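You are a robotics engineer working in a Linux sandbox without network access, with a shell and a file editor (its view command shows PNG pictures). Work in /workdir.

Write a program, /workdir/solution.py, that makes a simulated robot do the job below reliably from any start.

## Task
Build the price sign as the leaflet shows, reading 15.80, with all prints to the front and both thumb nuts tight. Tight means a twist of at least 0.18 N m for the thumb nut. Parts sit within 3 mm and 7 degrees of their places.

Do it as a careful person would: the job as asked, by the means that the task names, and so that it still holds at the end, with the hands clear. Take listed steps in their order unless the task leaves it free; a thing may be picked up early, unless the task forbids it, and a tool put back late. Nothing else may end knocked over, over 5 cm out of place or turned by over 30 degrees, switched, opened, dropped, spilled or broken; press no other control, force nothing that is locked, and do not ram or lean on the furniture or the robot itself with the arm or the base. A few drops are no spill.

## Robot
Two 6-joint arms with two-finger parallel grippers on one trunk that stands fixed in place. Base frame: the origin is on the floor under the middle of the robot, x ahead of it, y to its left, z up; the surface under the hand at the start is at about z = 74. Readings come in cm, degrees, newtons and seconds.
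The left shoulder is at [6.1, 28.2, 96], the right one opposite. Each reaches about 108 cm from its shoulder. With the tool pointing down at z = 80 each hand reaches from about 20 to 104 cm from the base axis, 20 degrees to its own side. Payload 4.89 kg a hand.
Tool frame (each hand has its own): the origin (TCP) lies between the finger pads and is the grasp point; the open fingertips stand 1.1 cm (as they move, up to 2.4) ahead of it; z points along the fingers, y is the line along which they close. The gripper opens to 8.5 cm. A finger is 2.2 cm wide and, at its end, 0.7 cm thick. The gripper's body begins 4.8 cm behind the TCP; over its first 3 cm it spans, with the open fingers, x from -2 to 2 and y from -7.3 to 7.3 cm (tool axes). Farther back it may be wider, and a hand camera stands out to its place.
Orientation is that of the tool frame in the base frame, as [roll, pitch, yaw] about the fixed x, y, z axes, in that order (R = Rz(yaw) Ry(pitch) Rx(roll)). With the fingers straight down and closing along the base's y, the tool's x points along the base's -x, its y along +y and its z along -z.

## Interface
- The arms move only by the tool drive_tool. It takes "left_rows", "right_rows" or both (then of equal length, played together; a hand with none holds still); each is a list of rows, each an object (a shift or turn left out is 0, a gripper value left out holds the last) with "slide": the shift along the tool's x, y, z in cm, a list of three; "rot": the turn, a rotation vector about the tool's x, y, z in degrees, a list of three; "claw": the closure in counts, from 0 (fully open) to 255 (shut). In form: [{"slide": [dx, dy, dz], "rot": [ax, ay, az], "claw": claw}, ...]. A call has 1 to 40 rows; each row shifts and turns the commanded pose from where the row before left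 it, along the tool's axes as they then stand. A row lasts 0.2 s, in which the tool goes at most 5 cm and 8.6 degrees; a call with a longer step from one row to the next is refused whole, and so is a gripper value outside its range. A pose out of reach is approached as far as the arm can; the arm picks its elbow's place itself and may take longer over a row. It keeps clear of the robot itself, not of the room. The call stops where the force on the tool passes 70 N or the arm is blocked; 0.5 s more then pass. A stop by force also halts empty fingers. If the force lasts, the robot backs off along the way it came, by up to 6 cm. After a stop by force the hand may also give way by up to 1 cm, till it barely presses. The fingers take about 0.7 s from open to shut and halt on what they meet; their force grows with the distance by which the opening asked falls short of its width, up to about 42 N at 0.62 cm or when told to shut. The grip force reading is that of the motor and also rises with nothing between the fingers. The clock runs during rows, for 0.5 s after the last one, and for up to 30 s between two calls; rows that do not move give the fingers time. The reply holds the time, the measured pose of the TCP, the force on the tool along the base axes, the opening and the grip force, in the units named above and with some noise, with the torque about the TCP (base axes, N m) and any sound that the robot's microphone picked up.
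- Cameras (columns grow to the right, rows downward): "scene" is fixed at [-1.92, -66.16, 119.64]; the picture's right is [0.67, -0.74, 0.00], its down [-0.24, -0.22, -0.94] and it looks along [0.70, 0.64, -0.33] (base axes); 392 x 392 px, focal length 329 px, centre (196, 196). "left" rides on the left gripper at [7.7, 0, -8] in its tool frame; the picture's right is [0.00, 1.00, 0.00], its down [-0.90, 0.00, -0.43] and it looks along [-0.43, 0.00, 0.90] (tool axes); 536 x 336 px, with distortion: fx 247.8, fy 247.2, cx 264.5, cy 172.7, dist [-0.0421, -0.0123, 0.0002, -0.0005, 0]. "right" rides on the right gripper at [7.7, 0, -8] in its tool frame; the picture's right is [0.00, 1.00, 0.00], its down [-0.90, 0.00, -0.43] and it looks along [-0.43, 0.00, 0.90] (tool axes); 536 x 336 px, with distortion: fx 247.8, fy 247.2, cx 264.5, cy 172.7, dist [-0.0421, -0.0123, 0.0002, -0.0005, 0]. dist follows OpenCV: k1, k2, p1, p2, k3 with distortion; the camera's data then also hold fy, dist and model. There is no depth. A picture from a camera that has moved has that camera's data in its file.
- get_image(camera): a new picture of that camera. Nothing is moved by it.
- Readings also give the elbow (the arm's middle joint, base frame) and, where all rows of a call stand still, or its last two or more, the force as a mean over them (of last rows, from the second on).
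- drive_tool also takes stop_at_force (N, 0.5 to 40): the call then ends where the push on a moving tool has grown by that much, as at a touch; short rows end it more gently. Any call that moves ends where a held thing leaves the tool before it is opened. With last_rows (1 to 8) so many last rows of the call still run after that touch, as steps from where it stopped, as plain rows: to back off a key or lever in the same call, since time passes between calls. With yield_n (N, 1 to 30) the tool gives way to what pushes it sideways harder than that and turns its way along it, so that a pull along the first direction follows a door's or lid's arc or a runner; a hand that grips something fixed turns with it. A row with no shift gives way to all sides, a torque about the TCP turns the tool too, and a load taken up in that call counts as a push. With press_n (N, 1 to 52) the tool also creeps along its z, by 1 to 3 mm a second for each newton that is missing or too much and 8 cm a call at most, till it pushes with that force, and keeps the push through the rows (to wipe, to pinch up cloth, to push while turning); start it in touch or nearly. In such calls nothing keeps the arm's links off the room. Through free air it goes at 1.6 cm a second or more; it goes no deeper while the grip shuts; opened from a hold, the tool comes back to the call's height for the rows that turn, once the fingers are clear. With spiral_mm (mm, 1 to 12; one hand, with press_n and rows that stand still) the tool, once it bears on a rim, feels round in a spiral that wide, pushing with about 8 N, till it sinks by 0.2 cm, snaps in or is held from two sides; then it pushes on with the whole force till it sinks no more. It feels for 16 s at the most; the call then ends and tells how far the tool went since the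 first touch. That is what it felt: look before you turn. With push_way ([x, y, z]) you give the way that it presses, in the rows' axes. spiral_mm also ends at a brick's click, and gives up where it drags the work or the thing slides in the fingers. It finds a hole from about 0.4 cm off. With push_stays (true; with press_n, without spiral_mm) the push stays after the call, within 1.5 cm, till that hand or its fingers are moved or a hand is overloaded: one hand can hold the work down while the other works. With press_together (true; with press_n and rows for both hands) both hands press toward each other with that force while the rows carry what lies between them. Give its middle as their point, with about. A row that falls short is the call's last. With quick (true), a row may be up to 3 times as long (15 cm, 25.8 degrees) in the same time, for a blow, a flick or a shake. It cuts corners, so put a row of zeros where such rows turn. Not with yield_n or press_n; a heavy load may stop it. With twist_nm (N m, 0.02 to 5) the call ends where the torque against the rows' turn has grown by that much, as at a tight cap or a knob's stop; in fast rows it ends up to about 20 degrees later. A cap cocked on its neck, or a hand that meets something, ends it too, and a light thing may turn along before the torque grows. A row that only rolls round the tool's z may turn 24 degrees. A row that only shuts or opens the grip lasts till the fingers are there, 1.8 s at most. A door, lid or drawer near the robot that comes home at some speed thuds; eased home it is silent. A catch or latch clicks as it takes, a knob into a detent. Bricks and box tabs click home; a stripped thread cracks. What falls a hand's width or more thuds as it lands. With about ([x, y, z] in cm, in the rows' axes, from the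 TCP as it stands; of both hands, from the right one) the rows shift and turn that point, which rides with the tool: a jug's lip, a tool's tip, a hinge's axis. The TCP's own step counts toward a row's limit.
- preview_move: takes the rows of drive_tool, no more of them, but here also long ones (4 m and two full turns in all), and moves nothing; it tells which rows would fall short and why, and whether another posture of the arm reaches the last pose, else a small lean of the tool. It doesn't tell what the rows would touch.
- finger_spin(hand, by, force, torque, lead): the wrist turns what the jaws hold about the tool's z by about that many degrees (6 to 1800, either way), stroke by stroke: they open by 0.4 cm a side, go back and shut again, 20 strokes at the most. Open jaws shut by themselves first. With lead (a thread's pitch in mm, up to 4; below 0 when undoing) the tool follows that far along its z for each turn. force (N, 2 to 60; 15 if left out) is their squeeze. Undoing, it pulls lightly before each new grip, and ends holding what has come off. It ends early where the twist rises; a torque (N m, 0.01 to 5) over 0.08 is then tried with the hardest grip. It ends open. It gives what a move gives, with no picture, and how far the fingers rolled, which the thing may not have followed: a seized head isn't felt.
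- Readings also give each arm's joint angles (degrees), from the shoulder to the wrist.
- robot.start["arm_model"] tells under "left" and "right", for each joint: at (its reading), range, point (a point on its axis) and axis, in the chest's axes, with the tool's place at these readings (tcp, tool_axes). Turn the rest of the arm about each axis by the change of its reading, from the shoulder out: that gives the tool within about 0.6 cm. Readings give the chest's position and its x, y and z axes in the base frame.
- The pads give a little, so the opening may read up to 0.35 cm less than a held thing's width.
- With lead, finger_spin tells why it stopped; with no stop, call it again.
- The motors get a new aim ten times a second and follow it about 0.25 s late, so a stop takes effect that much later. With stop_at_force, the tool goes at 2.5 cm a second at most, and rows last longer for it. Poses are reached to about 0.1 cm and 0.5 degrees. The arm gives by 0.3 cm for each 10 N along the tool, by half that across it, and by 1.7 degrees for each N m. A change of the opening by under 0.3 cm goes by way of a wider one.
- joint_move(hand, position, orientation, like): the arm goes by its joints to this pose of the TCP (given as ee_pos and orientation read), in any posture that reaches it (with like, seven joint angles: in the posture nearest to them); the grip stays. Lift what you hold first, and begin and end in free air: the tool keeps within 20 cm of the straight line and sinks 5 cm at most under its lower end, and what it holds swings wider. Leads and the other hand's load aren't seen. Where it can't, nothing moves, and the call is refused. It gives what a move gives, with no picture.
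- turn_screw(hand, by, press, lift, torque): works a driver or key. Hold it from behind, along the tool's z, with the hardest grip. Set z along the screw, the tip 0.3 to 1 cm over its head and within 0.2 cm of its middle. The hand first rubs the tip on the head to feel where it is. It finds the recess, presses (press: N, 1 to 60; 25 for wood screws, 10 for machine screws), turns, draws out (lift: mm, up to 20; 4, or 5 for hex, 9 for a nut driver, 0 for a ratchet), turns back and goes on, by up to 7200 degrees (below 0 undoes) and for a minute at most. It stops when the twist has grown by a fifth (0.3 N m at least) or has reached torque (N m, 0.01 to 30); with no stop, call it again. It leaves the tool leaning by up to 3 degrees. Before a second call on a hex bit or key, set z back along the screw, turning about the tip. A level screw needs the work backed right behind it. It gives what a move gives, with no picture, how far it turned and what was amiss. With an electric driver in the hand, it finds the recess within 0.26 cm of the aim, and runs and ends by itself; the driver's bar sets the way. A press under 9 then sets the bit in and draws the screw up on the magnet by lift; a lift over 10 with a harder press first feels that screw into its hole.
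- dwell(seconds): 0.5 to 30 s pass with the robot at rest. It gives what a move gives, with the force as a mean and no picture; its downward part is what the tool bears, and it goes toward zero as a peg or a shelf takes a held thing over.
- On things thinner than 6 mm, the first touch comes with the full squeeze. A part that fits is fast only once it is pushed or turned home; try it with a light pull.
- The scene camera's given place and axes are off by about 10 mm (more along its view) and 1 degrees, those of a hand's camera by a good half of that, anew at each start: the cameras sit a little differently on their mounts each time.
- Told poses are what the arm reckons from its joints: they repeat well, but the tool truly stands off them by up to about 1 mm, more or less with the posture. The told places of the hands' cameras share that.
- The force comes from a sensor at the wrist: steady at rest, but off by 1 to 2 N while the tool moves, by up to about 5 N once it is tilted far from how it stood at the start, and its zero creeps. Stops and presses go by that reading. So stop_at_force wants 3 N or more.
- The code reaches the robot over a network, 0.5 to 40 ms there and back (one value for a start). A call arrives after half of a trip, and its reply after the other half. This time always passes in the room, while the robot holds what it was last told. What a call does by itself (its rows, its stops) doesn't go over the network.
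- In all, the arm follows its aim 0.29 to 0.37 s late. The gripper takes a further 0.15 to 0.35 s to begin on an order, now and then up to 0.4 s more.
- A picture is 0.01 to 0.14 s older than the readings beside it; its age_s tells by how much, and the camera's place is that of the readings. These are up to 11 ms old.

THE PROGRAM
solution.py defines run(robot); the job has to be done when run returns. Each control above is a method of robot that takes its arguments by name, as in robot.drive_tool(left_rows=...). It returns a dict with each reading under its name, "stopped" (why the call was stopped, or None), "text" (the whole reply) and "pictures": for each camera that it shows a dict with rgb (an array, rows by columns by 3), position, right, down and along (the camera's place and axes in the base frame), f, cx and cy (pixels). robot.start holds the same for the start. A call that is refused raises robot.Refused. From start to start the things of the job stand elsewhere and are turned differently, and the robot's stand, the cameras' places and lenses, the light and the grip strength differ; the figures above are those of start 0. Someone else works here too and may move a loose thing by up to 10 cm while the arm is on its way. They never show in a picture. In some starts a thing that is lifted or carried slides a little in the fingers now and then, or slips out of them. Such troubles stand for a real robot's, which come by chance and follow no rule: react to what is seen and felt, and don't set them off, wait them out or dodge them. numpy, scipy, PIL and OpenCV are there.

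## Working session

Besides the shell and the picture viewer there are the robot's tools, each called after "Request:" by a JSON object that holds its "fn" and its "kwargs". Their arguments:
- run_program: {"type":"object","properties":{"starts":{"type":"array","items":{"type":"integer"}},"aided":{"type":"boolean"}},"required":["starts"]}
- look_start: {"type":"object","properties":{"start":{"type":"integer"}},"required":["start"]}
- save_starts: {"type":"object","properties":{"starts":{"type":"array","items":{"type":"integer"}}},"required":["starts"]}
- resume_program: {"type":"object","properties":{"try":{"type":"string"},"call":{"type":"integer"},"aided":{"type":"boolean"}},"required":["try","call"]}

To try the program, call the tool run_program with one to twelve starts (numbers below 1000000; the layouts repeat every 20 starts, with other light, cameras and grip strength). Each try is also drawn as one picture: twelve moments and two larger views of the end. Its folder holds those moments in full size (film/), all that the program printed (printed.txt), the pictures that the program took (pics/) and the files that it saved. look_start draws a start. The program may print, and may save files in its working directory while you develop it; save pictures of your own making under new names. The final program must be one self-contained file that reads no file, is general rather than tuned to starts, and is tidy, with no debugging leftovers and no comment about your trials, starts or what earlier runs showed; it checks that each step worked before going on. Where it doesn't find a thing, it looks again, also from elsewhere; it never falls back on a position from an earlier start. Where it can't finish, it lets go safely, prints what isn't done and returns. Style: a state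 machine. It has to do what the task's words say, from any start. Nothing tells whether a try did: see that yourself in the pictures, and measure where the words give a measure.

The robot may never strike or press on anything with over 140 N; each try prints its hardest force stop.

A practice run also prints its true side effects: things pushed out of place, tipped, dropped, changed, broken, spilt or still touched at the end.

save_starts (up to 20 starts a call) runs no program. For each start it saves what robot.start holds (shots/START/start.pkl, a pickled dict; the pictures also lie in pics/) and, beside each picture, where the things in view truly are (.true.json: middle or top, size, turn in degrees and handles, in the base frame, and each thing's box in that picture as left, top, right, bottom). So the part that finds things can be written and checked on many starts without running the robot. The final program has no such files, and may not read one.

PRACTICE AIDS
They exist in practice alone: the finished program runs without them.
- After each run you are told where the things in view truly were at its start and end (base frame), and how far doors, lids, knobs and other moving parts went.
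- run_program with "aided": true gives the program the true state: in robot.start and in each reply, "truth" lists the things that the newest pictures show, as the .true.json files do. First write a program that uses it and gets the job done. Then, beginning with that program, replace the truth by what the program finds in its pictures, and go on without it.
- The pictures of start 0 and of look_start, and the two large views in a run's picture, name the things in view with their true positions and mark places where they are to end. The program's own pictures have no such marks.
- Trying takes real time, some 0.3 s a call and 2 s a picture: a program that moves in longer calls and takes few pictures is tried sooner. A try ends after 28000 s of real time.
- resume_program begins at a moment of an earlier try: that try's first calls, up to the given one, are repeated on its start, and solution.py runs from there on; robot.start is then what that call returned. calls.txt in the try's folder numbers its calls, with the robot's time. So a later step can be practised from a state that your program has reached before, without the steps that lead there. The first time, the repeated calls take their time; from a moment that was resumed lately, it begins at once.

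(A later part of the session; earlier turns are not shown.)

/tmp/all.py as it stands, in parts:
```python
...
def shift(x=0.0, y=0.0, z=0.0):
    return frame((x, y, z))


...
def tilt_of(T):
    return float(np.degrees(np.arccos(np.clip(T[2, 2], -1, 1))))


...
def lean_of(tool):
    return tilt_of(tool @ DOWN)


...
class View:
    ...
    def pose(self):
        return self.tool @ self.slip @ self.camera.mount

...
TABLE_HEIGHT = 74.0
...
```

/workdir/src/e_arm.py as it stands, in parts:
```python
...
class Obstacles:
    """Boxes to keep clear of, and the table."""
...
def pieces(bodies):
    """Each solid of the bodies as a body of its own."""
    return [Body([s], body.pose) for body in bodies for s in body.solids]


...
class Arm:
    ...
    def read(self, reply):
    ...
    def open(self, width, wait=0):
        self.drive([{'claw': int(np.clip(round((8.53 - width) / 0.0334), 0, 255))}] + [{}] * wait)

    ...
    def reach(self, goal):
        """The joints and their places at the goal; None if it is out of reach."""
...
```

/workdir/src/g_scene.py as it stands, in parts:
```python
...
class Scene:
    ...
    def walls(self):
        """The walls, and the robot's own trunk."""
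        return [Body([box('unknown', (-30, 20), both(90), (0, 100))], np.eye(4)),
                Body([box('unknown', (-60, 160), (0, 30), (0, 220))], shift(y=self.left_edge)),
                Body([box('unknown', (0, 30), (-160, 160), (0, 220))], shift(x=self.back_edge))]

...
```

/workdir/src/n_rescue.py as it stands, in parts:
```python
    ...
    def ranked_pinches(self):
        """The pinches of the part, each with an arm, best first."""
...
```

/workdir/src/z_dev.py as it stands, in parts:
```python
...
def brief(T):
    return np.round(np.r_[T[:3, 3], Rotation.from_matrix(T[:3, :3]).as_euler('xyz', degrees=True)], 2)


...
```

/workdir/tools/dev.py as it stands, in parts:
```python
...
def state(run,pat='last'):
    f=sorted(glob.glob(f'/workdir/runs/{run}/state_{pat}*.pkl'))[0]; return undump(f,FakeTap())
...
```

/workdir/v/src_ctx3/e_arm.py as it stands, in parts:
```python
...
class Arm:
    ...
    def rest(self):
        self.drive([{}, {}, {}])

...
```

```bash
cd /workdir && cat src/e_arm.py
```

```text
# ---------------------------------------------------------------- arms

ROOM = 1.5
SAG = 2.0
SENSOR_LEVER = 0.14
TOUCH_TORQUE = 0.12
SWING_ORDERS = ((0.5, 0.5, 0.5, 0.5, 0.5, 0.5), (0.6, 0, 0, 0, 0, 0), (0, 1, 1, 1, 1, 1))
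FELL_SHORT = 'it fell short'


class Trouble(Exception):
    """A step did not go as planned."""


def say(*words):
    print(*words, flush=True)


class Chain:
    """The joints of one arm."""

    def __init__(self, model, chest):
        self.used = [k for k, axis in enumerate(model['axis']) if any(axis)]
        self.rest, self.range = (np.array(model[key], float)[self.used] for key in ('at', 'range'))
        self.points = apply(chest, np.array(model['point'])[self.used])
        self.axes = np.array(model['axis'], float)[self.used] @ chest[:3, :3].T
        self.axes /= np.linalg.norm(self.axes, axis=1, keepdims=True)
        self.tool = chest @ frame(model['tcp'], Rotation.from_matrix(np.array(model['tool_axes']).T).as_matrix())
        self.range[:, 0] += 3
        self.range[:, 1] -= 3
        self.range[2, 0] += 9

    def forward(self, joints):
        turns = Rotation.from_rotvec(self.axes * np.radians(joints - self.rest)[:, None]).as_matrix()
        R, t = np.eye(3), np.zeros(3)
        points, axes = np.empty((6, 3)), np.empty((6, 3))
        for k in range(6):
            points[k], axes[k] = R @ self.points[k] + t, R @ self.axes[k]
            R = R @ turns[k]
            t = points[k] - R @ self.points[k]
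        return frame(t, R) @ self.tool, points, axes

    def solve(self, goal, joints):
        """The joints next to the given ones that reach the goal, and their places; None if there are none."""
        for _ in range(25):
            T, points, axes = self.forward(joints)
            error = np.r_[goal[:3, 3] - T[:3, 3], 20 * cv2.Rodrigues(goal[:3, :3] @ T[:3, :3].T)[0].ravel()]
            if np.abs(error).max() < 0.05:
                inside = (joints > self.range[:, 0]).all() and (joints < self.range[:, 1]).all()
                return (joints, points) if inside else None
            J = np.r_[np.cross(axes, T[:3, 3] - points).T, 20 * axes.T]
            step = np.degrees(np.linalg.solve(J.T @ J + 0.5 * np.eye(6), J.T @ error))
            joints = joints + step * min(1.0, 25 / np.abs(step).max())
        return None


def hand_balls(opening):
    """The hand, its camera and its wrist as balls (x, y, z, radius) in the tool frame."""
    tip, y = finger_tip(opening), opening / 2
    half = [(x, y + 0.35, tip - z, 0.38) for x in (-0.75, 0.75) for z in (0.38, 1.2, 2.1, 3.0)]
    half += [(0, y + 0.6, tip - z, 0.85) for z in (1.6, 2.8)]
    half += [(x, y + 1.1, tip - 4.4, 1.1) for x in (-1, 1)]
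    half += [(0, min(y + 2.8, 5.8), tip - 5.8, 1.6), (0, 5.2, -7.8, 2.0), (0, 2.8, -6.9, 2.0)]
    balls = half + [(x, -y, z, r) for x, y, z, r in half]
    balls += [(0, 0, -z, 4.1) for z in (11.7, 14.5, 17.5, 20.5)]
    return np.array(balls + [(0, 0, -6.9, 2.0), (8.1, 0, -9.0, 2.4), (5, 0, -11, 1.6)])


def bounds(solids):
    """The lowest and the highest corner of a box round the solids."""
    signs = np.array([(x, y, z) for x in (-1, 1) for y in (-1, 1) for z in (-1, 1)])
    corners = np.vstack([apply(s.pose, signs * s.half) for s in solids])
    return corners.min(0), corners.max(0)


def body_balls(body, sag=0.0):
    """A body as small balls, lengthened downward by sag."""
    low, high = bounds(body.solids)
    low[2] -= sag
    grid = np.meshgrid(*(np.linspace(a + 0.15, b - 0.15, max(2, int((b - a) / 1.2) + 1)) for a, b in zip(low, high)))
    points = apply(body.pose, np.stack(grid, -1).reshape(-1, 3))
    return np.c_[points, np.full(len(points), 0.15)]


class Obstacles:
    """Boxes to keep clear of, and the table."""

    def __init__(self, bodies, floor):
        boxes = [(b.pose @ b.solids[0].pose, *bounds([s.moved(inv(b.solids[0].pose)) for s in b.solids]))
                 for b in bodies]
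        frames = np.array([inv(T @ frame((low + high) / 2)) for T, low, high in boxes]).reshape(-1, 4, 4)
        self.turns, self.shifts = frames[:, :3, :3].transpose(0, 2, 1), frames[:, None, :3, 3]
        self.halves = np.array([(high - low) / 2 for _, low, high in boxes]).reshape(-1, 1, 3)
        self.floor = floor

    def distances(self, points):
        outside = np.abs(points.reshape(-1, 3) @ self.turns + self.shifts) - self.halves
        distance = np.linalg.norm(np.maximum(outside, 0), axis=2) + np.minimum(outside.max(2), 0)
        return distance.min(0, initial=99.0).reshape(points.shape[:-1])

    def clearance(self, balls):
        return (self.distances(balls[:, :3]) - balls[:, 3]).min()

    def clearances(self, poses, balls):
        """The least distance of the balls from the boxes and the floor, for each of the poses."""
        points = balls[:, :3] @ poses[:, :3, :3].transpose(0, 2, 1) + poses[:, None, :3, 3]
        return (np.minimum(self.distances(points), points[..., 2] - self.floor) - balls[:, 3]).min(1)

    def height(self, balls, cruise):
        return (balls[:, 2] - balls[:, 3]).min() - max(self.floor, TABLE_HEIGHT + cruise)


def pieces(bodies):
    """Each solid of the bodies as a body of its own."""
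    return [Body([s], body.pose) for body in bodies for s in body.solids]


def between(A, B, count):
    """count poses from A to B, without A."""
    spin = Rotation.from_matrix(A[:3, :3].T @ B[:3, :3]).as_rotvec()
    return [frame(A[:3, 3] + (B[:3, 3] - A[:3, 3]) * k / count,
                  A[:3, :3] @ Rotation.from_rotvec(spin * k / count).as_matrix()) for k in range(1, count + 1)]


def line(A, B, stride=3.5, swing=8.0):
    distance, angle = gap(A, B)
    return between(A, B, max(1, int(np.ceil(max(distance / stride, angle / swing) - 1e-6))))


def rows_through(start, poses):
    """The rows through the poses, and where they end. Rows count in hundredths; each makes up for the one before."""
    rows = []
    for T in poses:
        step = frame_step(inv(start) @ T)
        slide, rot = step[:3].round(2), np.degrees(step[3:]).round(2)
        rows.append({'slide': slide.tolist(), 'rot': rot.tolist()})
        start = start @ step_frame(np.r_[slide, np.radians(rot)])
    return rows, start


def heading(T):
    """The turn of a hand about the vertical; 0 has its camera toward the robot."""
    return float(np.degrees(np.arctan2(-T[0, 1], T[1, 1])))


def sweep(A, B, about):
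    """Poses from A to B on a straight line, turning by the given angle about the vertical."""
    lean = frame(rot=(turn('z', -about) @ B)[:3, :3], pos=B[:3, 3])
    distance, angle = gap(A, lean)
    count = max(1, int(np.ceil(max(distance / 3.5, (angle + abs(about)) / 8.0))))
    return [frame(T[:3, 3], turn('z', about * (k + 1) / count)[:3, :3] @ T[:3, :3])
            for k, T in enumerate(between(A, lean, count))]


class Arm:
    """One arm with its hand and camera."""

    def __init__(self, robot, side):
        self.robot, self.side = robot, side
        start = robot.start
        self.chain = Chain(start['arm_model'][side], frame(start['chest position'], np.array(start['chest axes']).T))
        self.read(start)
        self.aim = self.pose
        self.load, self.held_width = None, 0.0
        picture = robot.get_image(camera=side)['pictures'][side]
        axes = Rotation.from_matrix(np.column_stack([picture[k] for k in ('right', 'down', 'along')])).as_matrix()
        self.camera = Camera(picture, inv(self.pose) @ frame(picture['position'], axes))

    def read(self, reply):
        def value(name):
            return np.array(reply[f'{self.side}_{name}'], float)

        self.pose = frame(value('ee_pos'), Rotation.from_euler('xyz', value('orientation'), degrees=True).as_matrix())
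        self.opening, self.squeeze = float(value('opening')), float(value('gripper_force'))
        self.force = value('ft_force')
        self.torque = value('torque') + np.cross(SENSOR_LEVER * self.pose[:3, 2], self.force)
        self.joints = value('joint angles')[self.chain.used]
        self.stopped, self.text = reply['stopped'], reply['text']

    def look(self):
        rgb = self.robot.get_image(camera=self.side)['pictures'][self.side]['rgb']
        masks = finger_solids(self.opening)
        if self.load is not None:
            masks += [Solid('unknown', self.load.pose @ s.pose, s.half + 0.1, s.is_round) for s in self.load.solids]
        return View(self.camera, rgb, self.pose, masks)

    def drive(self, rows, **options):
        self.read(self.robot.drive_tool(**{f'{self.side}_rows': rows}, **options))
        if self.stopped:
            self.aim = self.pose
        if self.lost_load:
            raise Trouble('the part slipped out of the fingers')

    @property
    def lost_load(self):
        return self.load is not None and self.opening < self.held_width / 2

    def follow(self, path, **options):
        """Go through the poses, one a row. False if something stopped the arm."""
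        for first in range(0, len(path), 40):
            rows, self.aim = rows_through(self.aim, path[first:first + 40])
            self.drive(rows, **options)
            if self.stopped:
                return False
            distance, angle = gap(self.aim, self.pose)
            if distance > 1.0 or angle > 3.0:
                self.aim, self.stopped = self.pose, FELL_SHORT
                return False
        return True

    def slide(self, goal, stride=3.5, **options):
        return self.follow(line(self.aim, goal, stride), **options)

    def feel(self, goal, force=6.0, stride=0.1):
        """Creep to the goal. False if the hand met something on the way."""
        return self.slide(goal, stride, stop_at_force=force)

    def probe(self, goal):
        """Creep to the goal by short calls. A touch at one end of a long part turns it in the fingers with hardly
        any force, but shows in the torque at the wrist. False if the part met something."""
        free = self.torque
        return all(self.feel(T) and abs((self.torque - free) @ self.pose[:3, 1]) < TOUCH_TORQUE
                   for T in line(self.aim, goal, 0.3))

    def rise(self, height, stride=1.5):
        """Go straight up, also from a touch."""
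        self.insist(self.slide(shift(z=height) @ self.aim, stride, stop_at_force=30))

    def settle(self, goal, point=(0, 0, 0), within=0.03):
        """Work against the joints' friction till the point (tool frame) is at its goal, seen from above."""
        for attempt in range(8):
            miss = apply(goal, point) - apply(self.pose, point)
            spin = Rotation.from_matrix(goal[:3, :3] @ self.pose[:3, :3].T).as_rotvec()
            square = np.degrees(np.abs(spin)).max() < 0.25 + 0.03 * attempt
            if square and np.hypot(*miss[:2]) < within * (1 + 0.1 * attempt) and abs(miss[2]) < 0.12:
                break
            gain = 1.0 if np.linalg.norm(miss) > 0.15 else 0.7
            centre = frame(apply(self.aim, point))
            nudge = step_frame(np.r_[gain * miss, (0.0 if square else gain) * spin])
            self.insist(self.slide(centre @ nudge @ inv(centre) @ self.aim, 1.0))

    def open(self, width, wait=0):
        self.drive([{'claw': int(np.clip(round((8.53 - width) / 0.0334), 0, 255))}] + [{}] * wait)

    def shut(self):
        self.drive([{'claw': 255}])

    def balls(self, T, joint_places, opening=None, load=None):
        balls = hand_balls(self.opening if opening is None else opening)
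        if load is not None:
            balls = np.vstack([balls, load])
        elbow, wrist, cross = joint_places[2:5]
        links = [(*(wrist + (elbow - wrist) * k / 5), 5.0 if k < 5 else 7.5) for k in range(6)]
        links += [(*p, 4.8) for p in (cross, (cross + wrist) / 2, apply(T, (0, 0, -24.2)))]
        return np.vstack([np.c_[apply(T, balls[:, :3]), balls[:, 3]], links])

    def reach(self, goal):
        """The joints and their places at the goal; None if it is out of reach."""
        joints = self.joints.copy()
        bearing = np.degrees(np.arctan2(*(goal[:2, 3] - self.chain.points[0, :2])[::-1]))
        pan = bearing * self.chain.axes[0, 2]
        roll = wrap(pan - heading(goal) * self.chain.axes[0, 2])
        joints[[0, 1, 2, 3, 4, 5]] = pan, 15, 90, 105, 90, np.clip(roll, -150, 150)
        for extra in (0, -360, 360):
            found = self.chain.solve(goal, joints + [0, 0, 0, 0, 0, extra])
            if found is not None or abs(roll) < 130:
                break
        return found

    def room(self, path, obstacles, joints, enough=-99.0, opening=None, cruise=0.0):
        """The least clearance along the path, and the joints at its end; (-99, None) if it can't be followed."""
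        load = None if self.load is None else body_balls(self.load, SAG)
        least = 99.0
        for T in path:
            found = self.chain.solve(T, joints)
            if found is None and gap(T, self.aim)[0] < 4:
                found = self.joints, self.chain.forward(self.joints)[1]
            if found is None:
                return -99.0, None
            joints = found[0]
            balls = self.balls(T, found[1], opening, load)
            least = min(least, obstacles.clearance(balls), obstacles.height(balls, cruise) + 1.0)
            if least < enough:
                break
        return least, joints

    def can_follow(self, path):
        """Whether the robot finds the path in reach and clear of its own body."""
        poses = [path[k] for k in np.unique(np.linspace(0, len(path) - 1, 40).round().astype(int))]
        return 'short' not in self.robot.preview_move(**{f'{self.side}_rows': rows_through(self.aim, poses)[0]})['text']

    def route(self, goal, obstacles, then=()):
        """A free path to the goal, from which the arm can go on through the poses in then; None if there is none."""
        paths = chain(islice(self.arches(goal, obstacles), 3), islice(self.swings(goal, obstacles), 3))
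        return next((path for path in paths if self.can_follow(path + list(then))), None)

    def arches(self, goal, obstacles):
        """The free paths to the goal that go up, across (round things, if need be) and down."""
        there = self.reach(goal)
        if there is None or max(lean_of(self.aim), lean_of(goal)) > 78:
            return
        start = self.aim
        about = wrap(heading(goal) - heading(start))
        wanted = ((there[0][0] - self.joints[0]) - (there[0][5] - self.joints[5])) * self.chain.axes[0, 2]
        about += 360 * round((wanted - about) / 360)
        first = min(ROOM, self.room([start], obstacles, self.joints)[0] - 0.15)
        last = min(ROOM, self.room([goal], obstacles, there[0])[0] - 0.15)
        if last < 0:
            return
        span = goal[:2, 3] - start[:2, 3]
        aside = np.array([-span[1], span[0]]) / max(np.linalg.norm(span), 1e-6)
        lowest = min(start[2, 3], goal[2, 3])
        cruise = 0 if np.linalg.norm(span) < 2 else 9 if self.load is None else 2.5
        options = [(rise, cap, bow) for rise in (0, 3, 6, 9, 12, 16, 20, 25, 31) for cap in (99, 9, 3)
                   for bow in (0, -7, 7, -14, 14) if cap == 99 or cap < rise]
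        for rise, cap, bow in sorted(options, key=lambda o: o[0] + 1.5 * abs(o[2]) + 6 * (o[1] < 99)):
            high, over = (shift(z=np.clip(lowest + rise - T[2, 3], 0, cap)) @ T for T in (start, goal))
            across = sweep(high, over, about)
            if bow or cap < 99:
                half = (len(across) + 1) // 2
                middle = shift(*(aside * bow), max(0, lowest + rise - across[half - 1][2, 3])) @ across[half - 1]
                part = about * half / len(across)
                across = sweep(high, middle, part) + sweep(middle, over, about - part)
            legs = [(line(start, high), first, 0), (across, ROOM, cruise), (line(over, goal), last, 0)]
            joints, path, previous = self.joints, [], start
            for leg, enough, height in legs:
                fine = [T for A, B in zip([previous] + leg, leg) for T in line(A, B, 1.8, 8.5)]
                least, joints = self.room(fine, obstacles, joints, enough, cruise=height)
                if joints is None or least < enough:
                    break
                if max(gap(previous, leg[-1])) > 1e-3:
                    path += leg + [leg[-1]]
                previous = leg[-1]
            else:
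                yield path or [goal]

    def posture(self, goal):
        """The joints for a pose in which the tool may point any way; None if there are none."""
        pan = np.degrees(np.arctan2(*(goal[:2, 3] - self.chain.points[0, :2])[::-1])) * self.chain.axes[0, 2]
        tries = (self.chain.solve(goal, np.array([pan, 15, 95, bend, 90, roll]))
                 for bend in (110, 30, 190) for roll in (0, -90, 90, -160, 160))
        return next((found[0] for found in tries if found is not None and abs(found[0][4] - 90) < 55), None)

    def swings(self, goal, obstacles):
        """For a hand that leans far: the free paths by evenly turning joints to the goal, or to above it and down."""
        here = self.chain.solve(self.aim, self.joints)
        if here is None or max(lean_of(self.aim), lean_of(goal)) < 35:
            return
        enough = min(ROOM, self.room([self.aim], obstacles, self.joints)[0] - 0.15)
        for rise, shares in product((0, 10, 22), SWING_ORDERS):
            there = self.posture(shift(z=rise) @ goal)
            if there is not None:
                via = here[0] + (there - here[0]) * shares
                turns = [joints for A, B in ((here[0], via), (via, there))
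                         for joints in np.linspace(A, B, int(np.abs(B - A).sum() / 8) + 2)[1:]]
                poses = [self.chain.forward(joints)[0] for joints in turns] + [goal]
                path = [T for A, B in zip([self.aim] + poses, poses) for T in line(A, B)]
                if self.room(path, obstacles, self.joints, enough)[0] >= enough:
                    yield path

    def back_off(self, distance):
        self.insist(self.slide(self.aim @ shift(z=-distance), 1.0, stop_at_force=30))

    def travel(self, goal, obstacles):
        path = self.route(goal, obstacles)
        if path is None:
            raise Trouble(f'the {self.side} arm has no free way to {np.round(goal[:3, 3], 1)}')
        self.insist(self.follow(path) or gap(self.pose, goal)[0] < 2.5)

    def insist(self, arrived):
        if not arrived:
            raise Trouble(f'the {self.side} arm was stopped: {self.stopped}')

    def facing(self, target, yaw, distance, lean=0.0, above=8.0):
        """The tool pose from which the camera sees the target at that distance, a little above the picture's middle."""
        R = turn('z', yaw) @ turn('y', lean) @ DOWN
        ray = np.array([0, -np.sin(np.radians(above)), np.cos(np.radians(above))])
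        return frame(np.asarray(target) - apply(R @ self.camera.mount, ray * distance), R[:3, :3])
```

```bash
cd /workdir && cat > tools/t50.py <<'E'
import sys
exec(open('/workdir/tools/dev.py').read())
run,pat=sys.argv[1:3]
job=state(run,pat); part=job.part; scene=job.scene
print('part',brief(part.pose),tilt_of(part.pose)); print(part.pose)
for t in scene.things:
    if t.carrier is None: print(t.name,brief(t.pose))
print('edges',scene.front_edge,scene.left_edge)
t0=time.time(); R=job.ranked_pinches(); print(len(R),time.time()-t0)
fine = Obstacles(pieces([t for t in scene.things if t is not part]) + scene.walls(), TABLE_HEIGHT)
n=0
for pinch,arm in R:
    tool=part.pose@pinch.hold
    there,start,lifted=arm.reach(tool),tool@shift(z=-6),shift(z=6)@tool
    room=None if there is None else arm.room([tool,start],fine,there[0],opening=pinch.opening)[0]
    if n<40: print(arm.side,'w',round(pinch.width,1),'m',round(pinch.merit,2),'lean',round(lean_of(tool)),round(lean_of(pinch.rest@pinch.hold)),'rest',round(tilt_of(pinch.rest)),'dir',tool[:3,2].round(2),'reach',there is not None,arm.reach(lifted) is not None,room)
    n+=1
E
python tools/t50.py 032_start157 rescue_237
```

```text
part [ 44.48  18.03  74.39 -90.     0.    89.57] 90.00000000000001
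[[ 0.008 -0.    -1.    44.48 ]
 [ 1.    -0.     0.008 18.026]
 [ 0.    -1.    -0.    74.395]
 [ 0.     0.     0.     1.   ]]
base [ 47.46   4.49  74.     0.     0.   177.26]
leaflet [ 87.98  -1.43  74.     0.     0.   -90.03]
tile rack [ 49.67  28.1   74.02   0.     0.   -62.04]
tile rack [ 69.02  26.69  73.99   0.     0.   -89.51]
star rack [  79.1    29.99   74.      0.      0.   -104.78]
board rack [ 82.78 -30.37  74.     0.     0.   -93.76]
post rack [ 59.22 -37.26  74.     0.     0.   -80.5 ]
rail [  77.26   -1.74   74.      0.      0.   -117.69]
bar [ 43.67 -17.56  74.     0.     0.   -83.75]
nut [ 65.02 -27.04  74.     0.     0.    -7.24]
nut [ 61.67 -20.79  74.     0.     0.     0.56]
0 [ 44.48  18.03  74.39 -90.     0.    89.57]
edges 23.20000000000001 58.59999999999988
238 1.277970552444458
left w 3.4 m 0.47 lean 30 60 rest 0 dir [ 0.5  -0.   -0.87] reach True True -6.721104430179241
left w 3.4 m 0.44 lean 30 60 rest 0 dir [ 0.5  -0.   -0.87] reach True True -6.687978310626238
left w 3.4 m 0.41 lean 30 60 rest 0 dir [ 0.5  -0.   -0.87] reach True True -5.894982837069743
left w 3.4 m 0.39 lean 30 60 rest 0 dir [ 0.5  -0.   -0.87] reach True True -6.650656025111661
left w 3.4 m 0.39 lean 30 60 rest 0 dir [ 0.5  -0.   -0.87] reach True True -6.654338950750019
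right w 3.4 m 0.47 lean 30 60 rest 0 dir [ 0.5  -0.   -0.87] reach True True -3.8447231363184526
right w 3.4 m 0.44 lean 30 60 rest 0 dir [ 0.5  -0.   -0.87] reach True True -4.774001199670553
right w 3.4 m 0.41 lean 30 60 rest 0 dir [ 0.5  -0.   -0.87] reach True True -2.782129754019002
right w 3.4 m 0.39 lean 30 60 rest 0 dir [ 0.5  -0.   -0.87] reach True True -4.696801736353851
right w 3.4 m 0.39 lean 30 60 rest 0 dir [ 0.5  -0.   -0.87] reach True True -4.696849843237476
left w 3.4 m 0.12 lean 30 60 rest 0 dir [ 0.5  -0.   -0.87] reach True True -7.560256733411765
left w 3.4 m 0.12 lean 30 60 rest 0 dir [ 0.5  -0.   -0.87] reach True True -7.566790962281469
right w 3.4 m 0.12 lean 30 60 rest 0 dir [ 0.5  -0.   -0.87] reach True True -4.617234273743494
right w 3.4 m 0.12 lean 30 60 rest 0 dir [ 0.5  -0.   -0.87] reach True True -4.617281398294881
left w 7.0 m -0.92 lean 0 0 rest 90 dir [-0. -0. -1.] reach True True 1.3446577552579981
left w 7.0 m -0.92 lean 0 0 rest 90 dir [-0. -0. -1.] reach True True 1.3446577552579981
left w 7.0 m -0.94 lean 0 0 rest 90 dir [-0. -0. -1.] reach True True 1.3446577552579981
left w 7.0 m -0.94 lean 0 0 rest 90 dir [-0. -0. -1.] reach True True 1.3446577552579981
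left w 7.0 m -0.94 lean 0 0 rest 90 dir [-0. -0. -1.] reach True True 1.3446577552579981
left w 7.0 m -0.94 lean 0 0 rest 90 dir [-0. -0. -1.] reach True True 1.3446577552579981
left w 3.4 m -0.95 lean 0 0 rest 90 dir [-0. -0. -1.] reach True True 1.1684482288094102
left w 3.4 m -0.95 lean 0 0 rest 90 dir [-0. -0. -1.] reach True True 1.1684482288094102
left w 3.4 m -0.99 lean 0 0 rest 90 dir [-0. -0. -1.] reach True True 1.1684482288094102
left w 3.4 m -0.99 lean 0 0 rest 90 dir [-0. -0. -1.] reach True True 1.1684482288094102
left w 3.4 m -0.99 lean 0 0 rest 90 dir [-0. -0. -1.] reach True True 1.1684482288094102
left w 3.4 m -0.99 lean 0 0 rest 90 dir [-0. -0. -1.] reach True True 1.1684482288094102
left w 3.4 m -1.04 lean 0 0 rest 90 dir [-0. -0. -1.] reach True True 1.1684482288094102
left w 3.4 m -1.04 lean 0 0 rest 90 dir [-0. -0. -1.] reach True True 1.1684482288094102
left w 3.4 m -1.04 lean 0 0 rest 90 dir [-0. -0. -1.] reach True True 1.1684482288094102
left w 3.4 m -1.04 lean 0 0 rest 90 dir [-0. -0. -1.] reach True True 1.1684482288094102
left w 7.0 m -1.05 lean 15 15 rest 90 dir [-0.   -0.26 -0.97] reach True True 1.4097698871742352
left w 7.0 m -1.05 lean 15 15 rest 90 dir [-0.   -0.26 -0.97] reach True True 1.4097698871742352
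left w 7.0 m -1.05 lean 15 15 rest 90 dir [ 0.    0.26 -0.97] reach True True 1.4097698871742352
left w 7.0 m -1.05 lean 15 15 rest 90 dir [ 0.    0.26 -0.97] reach True True 1.4097698871742352
left w 7.0 m -1.05 lean 15 15 rest 90 dir [-0.   -0.26 -0.97] reach True True 1.4097698871742352
left w 7.0 m -1.05 lean 15 15 rest 90 dir [-0.   -0.26 -0.97] reach True True 1.4097698871742352
left w 7.0 m -1.05 lean 15 15 rest 90 dir [ 0.    0.26 -0.97] reach True True 1.4097698871742352
left w 7.0 m -1.05 lean 15 15 rest 90 dir [ 0.    0.26 -0.97] reach True True 1.4097698871742352
left w 7.0 m -1.07 lean 15 15 rest 90 dir [ 0.    0.26 -0.97] reach True True 1.4097698871742352
left w 7.0 m -1.07 lean 15 15 rest 90 dir [ 0.    0.26 -0.97] reach True True 1.4097698871742352
```

View /workdir/runs/032_start157/film.png

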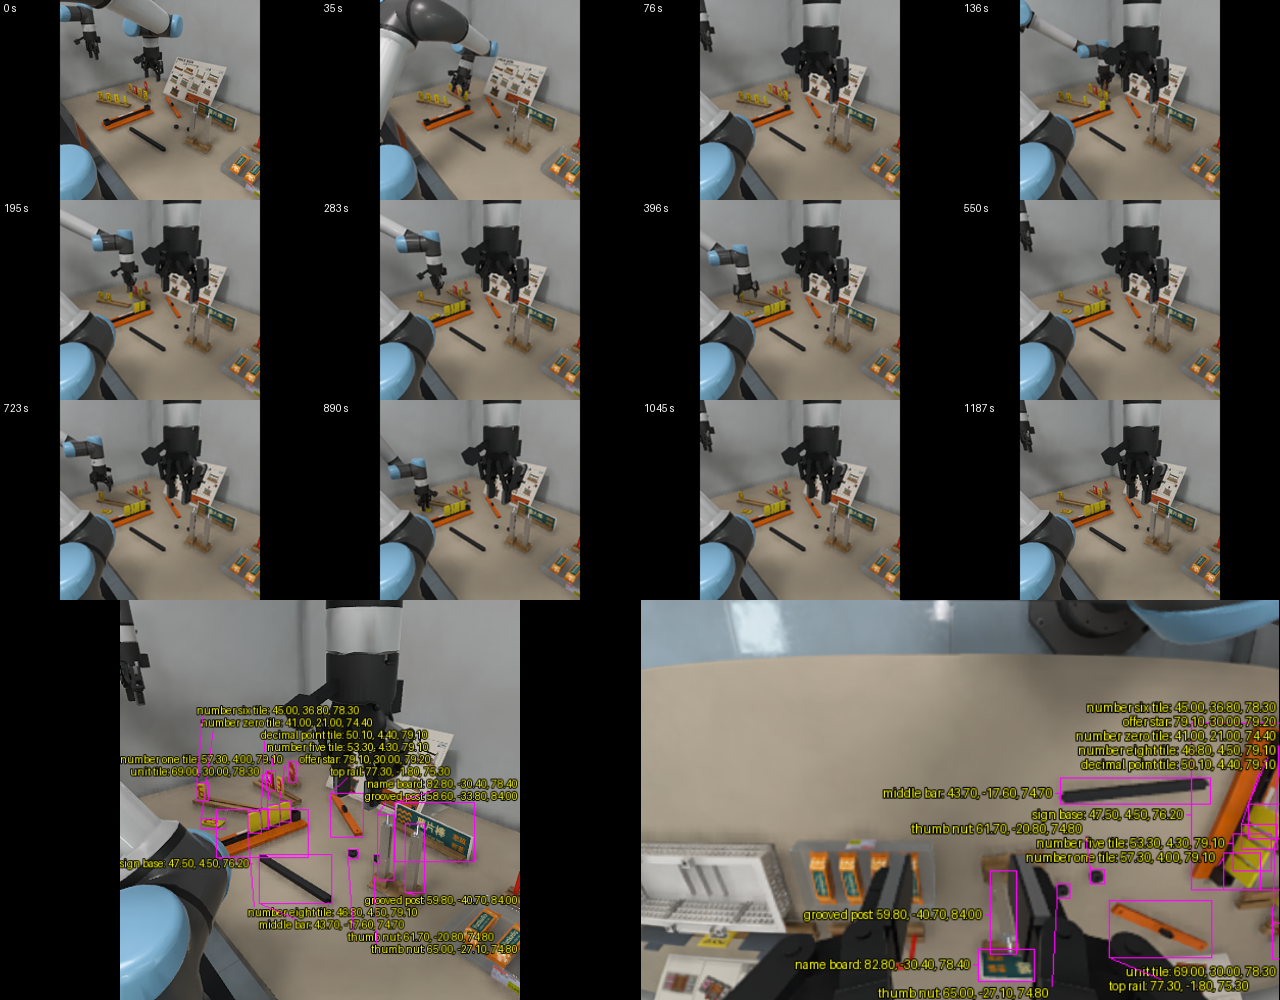

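```bash
cd /workdir && cat src/g_scene.py
```

```text
# ---------------------------------------------------------------- what stands where

SHAPES = {'base': base_solids, 'post': post_solids, 'bar': bar_solids, 'board': board_solids, 'rail': rail_solids,
          'nut': nut_solids, 'star': star_solids, 'leaflet': leaflet_solids, 'post rack': post_holder_solids,
          'tile rack': lambda: rack_solids(26, 0.92), 'board rack': lambda: rack_solids(24, 0.5),
          'star rack': lambda: rack_solids(9, 0.5)}
LOADS = {'tile rack': [('tile', x, 0) for x in RACK_SLOTS], 'post rack': [('post', -3.5, 0), ('post', 3.5, 180)],
         'board rack': [('board', 0, 0)], 'star rack': [('star', 0, 0)]}
PATCHES = {
    'base': [Patch('orange', 1.5, both(30.3), both(8.9)), Patch('plain', 1.5, both(10), both(1.1, -3.4), None)],
    'rail': [Patch('orange', 1.2, both(29.2), both(2.4))],
    'bar': [Patch('dark', 1.2, both(24.4), both(1.8)), Patch('plain', 1.2, both(24.4), both(6), None)],
    'nut': [Patch('dark', 1.2, both(2.1), both(2.1)), Patch('plain', 1.2, both(6), both(6), None)],
    'tile rack': [Patch('wood', 2.0, both(26), both(4.4))],
    'star rack': [Patch('wood', 2.0, both(9), both(4.4))],
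    'board rack': [Patch('wood', 2.0, both(24), both(4.4))],
    'post rack': [Patch('wood', 0.8, both(12), both(6))],
    'leaflet': [Patch('white', 0.8, both(42), (0.2, 1.4), None), Patch('table', 0, both(42), (-2.5, -0.6), None),
                Patch('white', 4, both(42), (-1, 5))],
}
RIDER_PATCHES = {'tile': ('print', 2.0), 'star': ('red', 6.0), 'board': ('cool', 24.0)}
KIT = ('base', 'leaflet', 'tile rack', 'tile rack', 'star rack', 'board rack', 'post rack', 'rail', 'bar', 'nut', 'nut')
LEAST_MATCH = {'base': 0.27, 'leaflet': 0.14, 'tile rack': 0.45, 'star rack': 0.48, 'board rack': 0.27,
               'post rack': 0.28, 'rail': 0.5, 'bar': 0.52, 'nut': 0.68}
ON_TABLE = spread(1.5, 1.5, 0.03, 0.03, 0.03, 8)
SURE = 0.46
STILL = (0, 1)


class Thing(Body):
    """A part, a rack or the base. What stands in a carrier moves with it."""

    def __init__(self, kind, pose, carrier=None):
        self.kind, self.carrier, self.home, self.print = kind, carrier, None, None
        self.placed, self.astray = False, False
        self.name = 'unread' if kind == 'tile' else kind
        super().__init__(tile_solids(self.name) if kind == 'tile' else SHAPES[kind](), pose)

    def label(self, name):
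        if self.kind == 'tile':
            self.name, self.solids = name, tile_solids(name)

    @property
    def height(self):
        return bounds(self.solids)[1][2]

    @property
    def middle(self):
        return apply(self.pose, np.mean(bounds(self.solids), 0))

    @property
    def root(self):
        return self.carrier or self


class Scene:
    """The things found so far, the walls and, while both hands are at one part, the one that keeps still."""

    def __init__(self):
        self.things, self.front_edge, self.left_edge = [], 20.0, 80.0
        self.hand = []

    @property
    def back_edge(self):
        """The table reaches at least as far as the leaflet's stand."""
        return min([t.pose[0, 3] + 21 for t in self.every('leaflet')] + [115.0])

    def walls(self):
        """The walls, and the robot's own trunk."""
        return [Body([box('unknown', (-30, 20), both(90), (0, 100))], np.eye(4)),
                Body([box('unknown', (-60, 160), (0, 30), (0, 220))], shift(y=self.left_edge)),
                Body([box('unknown', (0, 30), (-160, 160), (0, 220))], shift(x=self.back_edge))]

    def map(self, views):
        return Map(views, (self.front_edge + 1, self.back_edge - 4), (-56, self.left_edge - 1))

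    def every(self, kind):
        return [t for t in self.things if t.kind == kind]

    def riders(self, thing):
        return [t for t in self.things if t.carrier is thing]

    def whole(self, thing):
        """The thing and what stands in it, as one body."""
        extra = [s.moved(inv(thing.pose) @ t.pose) for t in self.riders(thing) for s in t.solids]
        return Body(thing.solids + extra, thing.pose)

    def move(self, thing, pose):
        for rider in self.riders(thing):
            rider.pose = pose @ inv(thing.pose) @ rider.pose
        thing.pose = pose

    def around(self, thing):
        """What else may hide the thing in a picture."""
        return self.hand + [t for t in self.things
                            if thing not in (t, t.carrier) and np.linalg.norm(t.pose[:2, 3] - thing.pose[:2, 3]) < 35]

    def refine(self, thing, views, reach):
        """Fit a thing that is within reach (cm) of its pose to the views; gives the share of confirmed edges."""
        body, others = self.whole(thing), self.around(thing)
        length = np.ptp(bounds(thing.solids), axis=0)[0]
        swing = STILL if thing.kind == 'nut' else (min(12, 70 * reach / length), 9)
        snap(body, views, others, step_grid((reach, 17), (reach, 17), STILL, STILL, STILL, swing))
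        fit = Fit(views, {body: ON_TABLE}, others, reaches=(4, 2.5))
        self.move(thing, planar(*body.pose[:2, 3], TABLE_HEIGHT, yaw_of(body.pose)))
        return fit.support(body)

    def confirm(self, thing, view):
        """Touch up a thing's pose if the view shows it about there; else leave it and give False."""
        was, body = thing.pose, self.whole(thing)
        fit = Fit([view], {body: spread(0.15, 0.15, 0.03, 0.03, 0.03, 0.4)}, self.around(thing), reaches=(4, 2.5))
        self.move(thing, planar(*body.pose[:2, 3], TABLE_HEIGHT, yaw_of(body.pose)))
        note('confirm', fit.support(body))
        if fit.support(body) > SURE or self.refine(thing, [view], 1.0) > SURE:
            return True
        self.move(thing, was)
        return False

    def align(self, views, thing):
        """Correct the views' poses by a thing whose pose is taken as right."""
        Fit(views, {}, self.around(thing), [self.whole(thing)], slip=spread(0.15, 0.15, 0.1, 0.2, 0.2, 0.3),
            reaches=(4, 2.5))

    def measure(self, part, views, steps, allowed):
        """The share of a part's edges that the views confirm, and its pose relative to where it is taken to be."""
        bodies, others = [Body(part.solids, part.pose) for _ in range(2)], self.around(part)
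        snap(bodies[1], views, others, steps)
        shares = [Fit(views, {body: allowed}, others, reaches=(3, 2)).share(body) for body in bodies]
        best = int(shares[1] > shares[0] + 0.02)
        return shares[best], inv(part.pose) @ bodies[best].pose

    def post_lean(self, post, views):
        """How far a post's top stands off its place, along the sign."""
        miss = self.measure(post, views, step_grid(STILL, STILL, STILL, STILL, (2.5, 11), STILL),
                            spread(0.05, 0.05, 0.05, 0.3, 1.5, 2))[1]
        return apply(miss, (0, 0, STUD_HEIGHT))[0] * (post.pose[:3, 0] @ post.carrier.pose[:3, 0])

    def free_places(self, part, rest, near):
        """Poses of a part that rests that way on the table with room all round; the best and nearest first."""
        brink = Body([box('unknown', (0, self.front_edge + 3), both(200), (0, 100))], np.eye(4))
        others, places = Obstacles(self.things + self.walls() + [brink], 0), []
        rest = shift(*-apply(rest, np.mean(bounds(part.solids), 0))[:2]) @ rest
        spots = np.array([shift(x, y) for x in range(41, 78, 3) for y in range(-36, 37, 3)])
        for yaw in range(0, 360, 30):
            pose = turn('z', yaw) @ rest
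            balls = body_balls(Body(part.solids, pose))
            rooms = others.clearances(spots, balls[np.linspace(0, len(balls) - 1, 12).astype(int)])
            merits = np.minimum(rooms, 12) - 0.05 * np.linalg.norm(spots[:, :2, 3] - near[:2, 3], axis=1)
            places += [(merits[k] - 0.01 * gap(pose, near)[1], spots[k] @ pose) for k in np.argsort(-merits)[:40:8]]
        return [pose for _, pose in sorted(places, key=lambda place: -place[0])]

    def patches(self, thing):
        patches = list(PATCHES[thing.kind])
        for rider in self.riders(thing):
            if rider.kind in RIDER_PATCHES and not rider.placed:
                tint, width = RIDER_PATCHES[rider.kind]
                patches.append(Patch(tint, 6.0, both(width, (inv(thing.pose) @ rider.pose)[0, 3]), both(0.7), None, True))
        return patches

    def vacant(self, thing, x, y):
        """Where on a grid the thing's middle could be without lying in another thing."""
        free = np.ones(x.shape, bool)
        for other in self.things:
            if other is not thing and other.carrier is None:
                low, high = bounds(other.solids)
                local = apply(inv(other.pose), np.stack([x, y, np.full_like(x, TABLE_HEIGHT)], -1))[..., :2]
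                free &= (np.maximum(low[:2] - local, local - high[:2]) > 0.9).any(-1)
        return free

    def locate(self, thing, area, yaws, strictness=1.0, within=999.0):
        """Look for the thing in the mapped area and put it at the best match. False if nothing matches."""
        was, matches = thing.pose, []

        def allowed(x, y):
            return self.vacant(thing, x, y) & (np.hypot(x - was[0, 3], y - was[1, 3]) < within)

        for score, pose in area.search(self.patches(thing), yaws, 7 if thing.kind == 'leaflet' else 3, 3.0, allowed):
            if not matches or score > 0.7 * matches[0][1]:
                self.move(thing, pose)
                support = self.refine(thing, area.views, 2.0)
                vacant = self.vacant(thing, *thing.pose[:2, 3:]).all()
                matches.append((score * (support + 0.25) * vacant, score, thing.pose, support))
        best = max(matches, key=lambda match: match[0])
        thing.matches = matches
        found = best[0] > strictness * LEAST_MATCH[thing.kind]
        self.move(thing, best[2] if found else was)
        return found

    def discover(self, kind, area, strictness=1.0):
        """Add a thing of that kind, with what stands in it, if the area shows one."""
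        thing = Thing(kind, np.eye(4))
        new = [thing] + [Thing(part, planar(x, 0, RACK_FLOOR, yaw), thing) for part, x, yaw in LOADS.get(kind, [])]
        self.things += new
        yaws = {'base': range(-180, 180, 3), 'nut': (0,), 'leaflet': range(-120, -59, 3)}.get(kind, range(-180, 0, 3))
        if not self.locate(thing, area, yaws, strictness):
            self.things = [t for t in self.things if t not in new]

    def missing(self):
        kinds = list(KIT)
        for thing in self.things:
            if thing.kind in kinds:
                kinds.remove(thing.kind)
        return kinds


# ---------------------------------------------------------------- prints and grooves

SEGMENTS = {'a': (both(1.65), both(0.5, 6.2)), 'g': (both(1.65), both(0.5, 4.15)), 'd': (both(1.65), both(0.5, 2.1)),
            'f': (both(0.5, -0.92), (4.25, 6.0)), 'b': (both(0.5, 0.92), (4.25, 6.0)),
            'e': (both(0.5, -0.92), (2.3, 4.05)), 'c': (both(0.5, 0.92), (2.3, 4.05)),
            'i': (both(0.45), (2.35, 6.0)), 'p': (both(0.65), both(0.65, 2.2))}
GLYPHS = {'0': 'abcdef', '1': 'i', '2': 'abdeg', '3': 'abcdg', '4': 'bcfg', '5': 'acdfg', '6': 'acdefg', '7': 'abc',
          '8': 'abcdefg', '9': 'abcdfg', '.': 'p', None: ''}


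def face(view, part, xs, zs, y):
    """The colours on an upright plane of a part, in cells of a millimetre."""
    x, z = np.meshgrid(np.arange(*xs, 0.1), np.arange(*zs, 0.1))
    return view.sample(view.pixels(apply(part.pose, np.stack([x, np.full_like(x, y), z], -1))))


def redness(rgb):
    return ramp(rgb[..., 1] / (rgb[..., 0] + 10), 0.75, 0.35)


def glyph_picture(name):
    x, z = np.meshgrid(np.arange(-1.3, 1.31, 0.1), np.arange(1.7, 6.61, 0.1))
    picture = np.zeros_like(x)
    for xs, zs in (SEGMENTS[key] for key in GLYPHS[name]):
        picture[(x > xs[0]) & (x < xs[1]) & (z > zs[0]) & (z < zs[1])] = 1
    return cv2.GaussianBlur(picture, (0, 0), 0.8)


def read_tile(rgb):
    """What is printed on a tile's face, given with a margin; None if nothing can be read."""
    ink = redness(rgb)
    if ink.mean() > 0.52:
        return 'unit' if (ink[8:-8, 8:-8] < 0.4).mean() > 0.05 else None

    def misfit(name):
        picture = glyph_picture(name)
        windows = np.lib.stride_tricks.sliding_window_view(ink, picture.shape).reshape(-1, *picture.shape)
        return min(np.abs(cv2.GaussianBlur(window - picture, (0, 0), 1.5)).max() for window in windows)

    misfits = {name: misfit(name) for name in GLYPHS}
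    best, second = sorted(misfits, key=misfits.get)[:2]
    note('misfits', best, misfits[best], second, misfits[second])
    return best if misfits[best] < 0.85 * misfits[second] else None


def read_front(view, part):
    """The name of a tile, the board or the star if the view shows its print on the front, else None."""
    if part.kind == 'tile':
        return read_tile(face(view, part, (-1.7, 1.71), (1.3, 7.01), -0.4))
    if part.kind == 'board':
        note('teal', tints(face(view, part, both(22), (2, 6.5), -0.2))['teal'].mean())
        return 'board' if tints(face(view, part, both(22), (2, 6.5), -0.2))['teal'].mean() > 0.15 else None
    note('red', tints(face(view, part, both(3.6), (4.4, 6.0), -0.2))['red'].mean())
    return 'star' if tints(face(view, part, both(3.6), (4.4, 6.0), -0.2))['red'].mean() < 0.6 else None


def groove_turn(views, post):
    """By how much to turn a post's frame to have its x toward the groove, which shows as a notch in its top:
    darker than that, or less blue. None if the views leave it in doubt."""
    spot = np.array([(x, y, POST_HEIGHT) for x in (0.55, 0.68, 0.8) for y in (-0.3, -0.1, 0.1, 0.3)])
    points = np.vstack([apply(post.pose @ turn('z', angle), spot) for angle in (0, 90, 180, 270)])
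    stud, signs = rod('steel', 0, 0, 0.42, (POST_HEIGHT, STUD_HEIGHT + 0.1)), []
    for view in views:
        eye = view.pose[:3, 3]
        hidden = cast(eye, points - eye, [(post.pose, stud)] + [(view.tool, s) for s in view.masks])[0] < 1
        r, g, b = view.sample(view.pixels(points)).T
        sign = np.ma.array(12 * (r - b) / (r + g + b + 20) - np.log(r + g + b + 20), mask=hidden).reshape(4, -1)
        signs.append(sign - np.ma.median(sign))
    levels = np.ma.hstack(signs).mean(1).filled(0)
    note('groove', levels)
    second, best = np.argsort(levels)[-2:]
    return 90 * best if levels[best] - levels[second] > 0.15 else None
```

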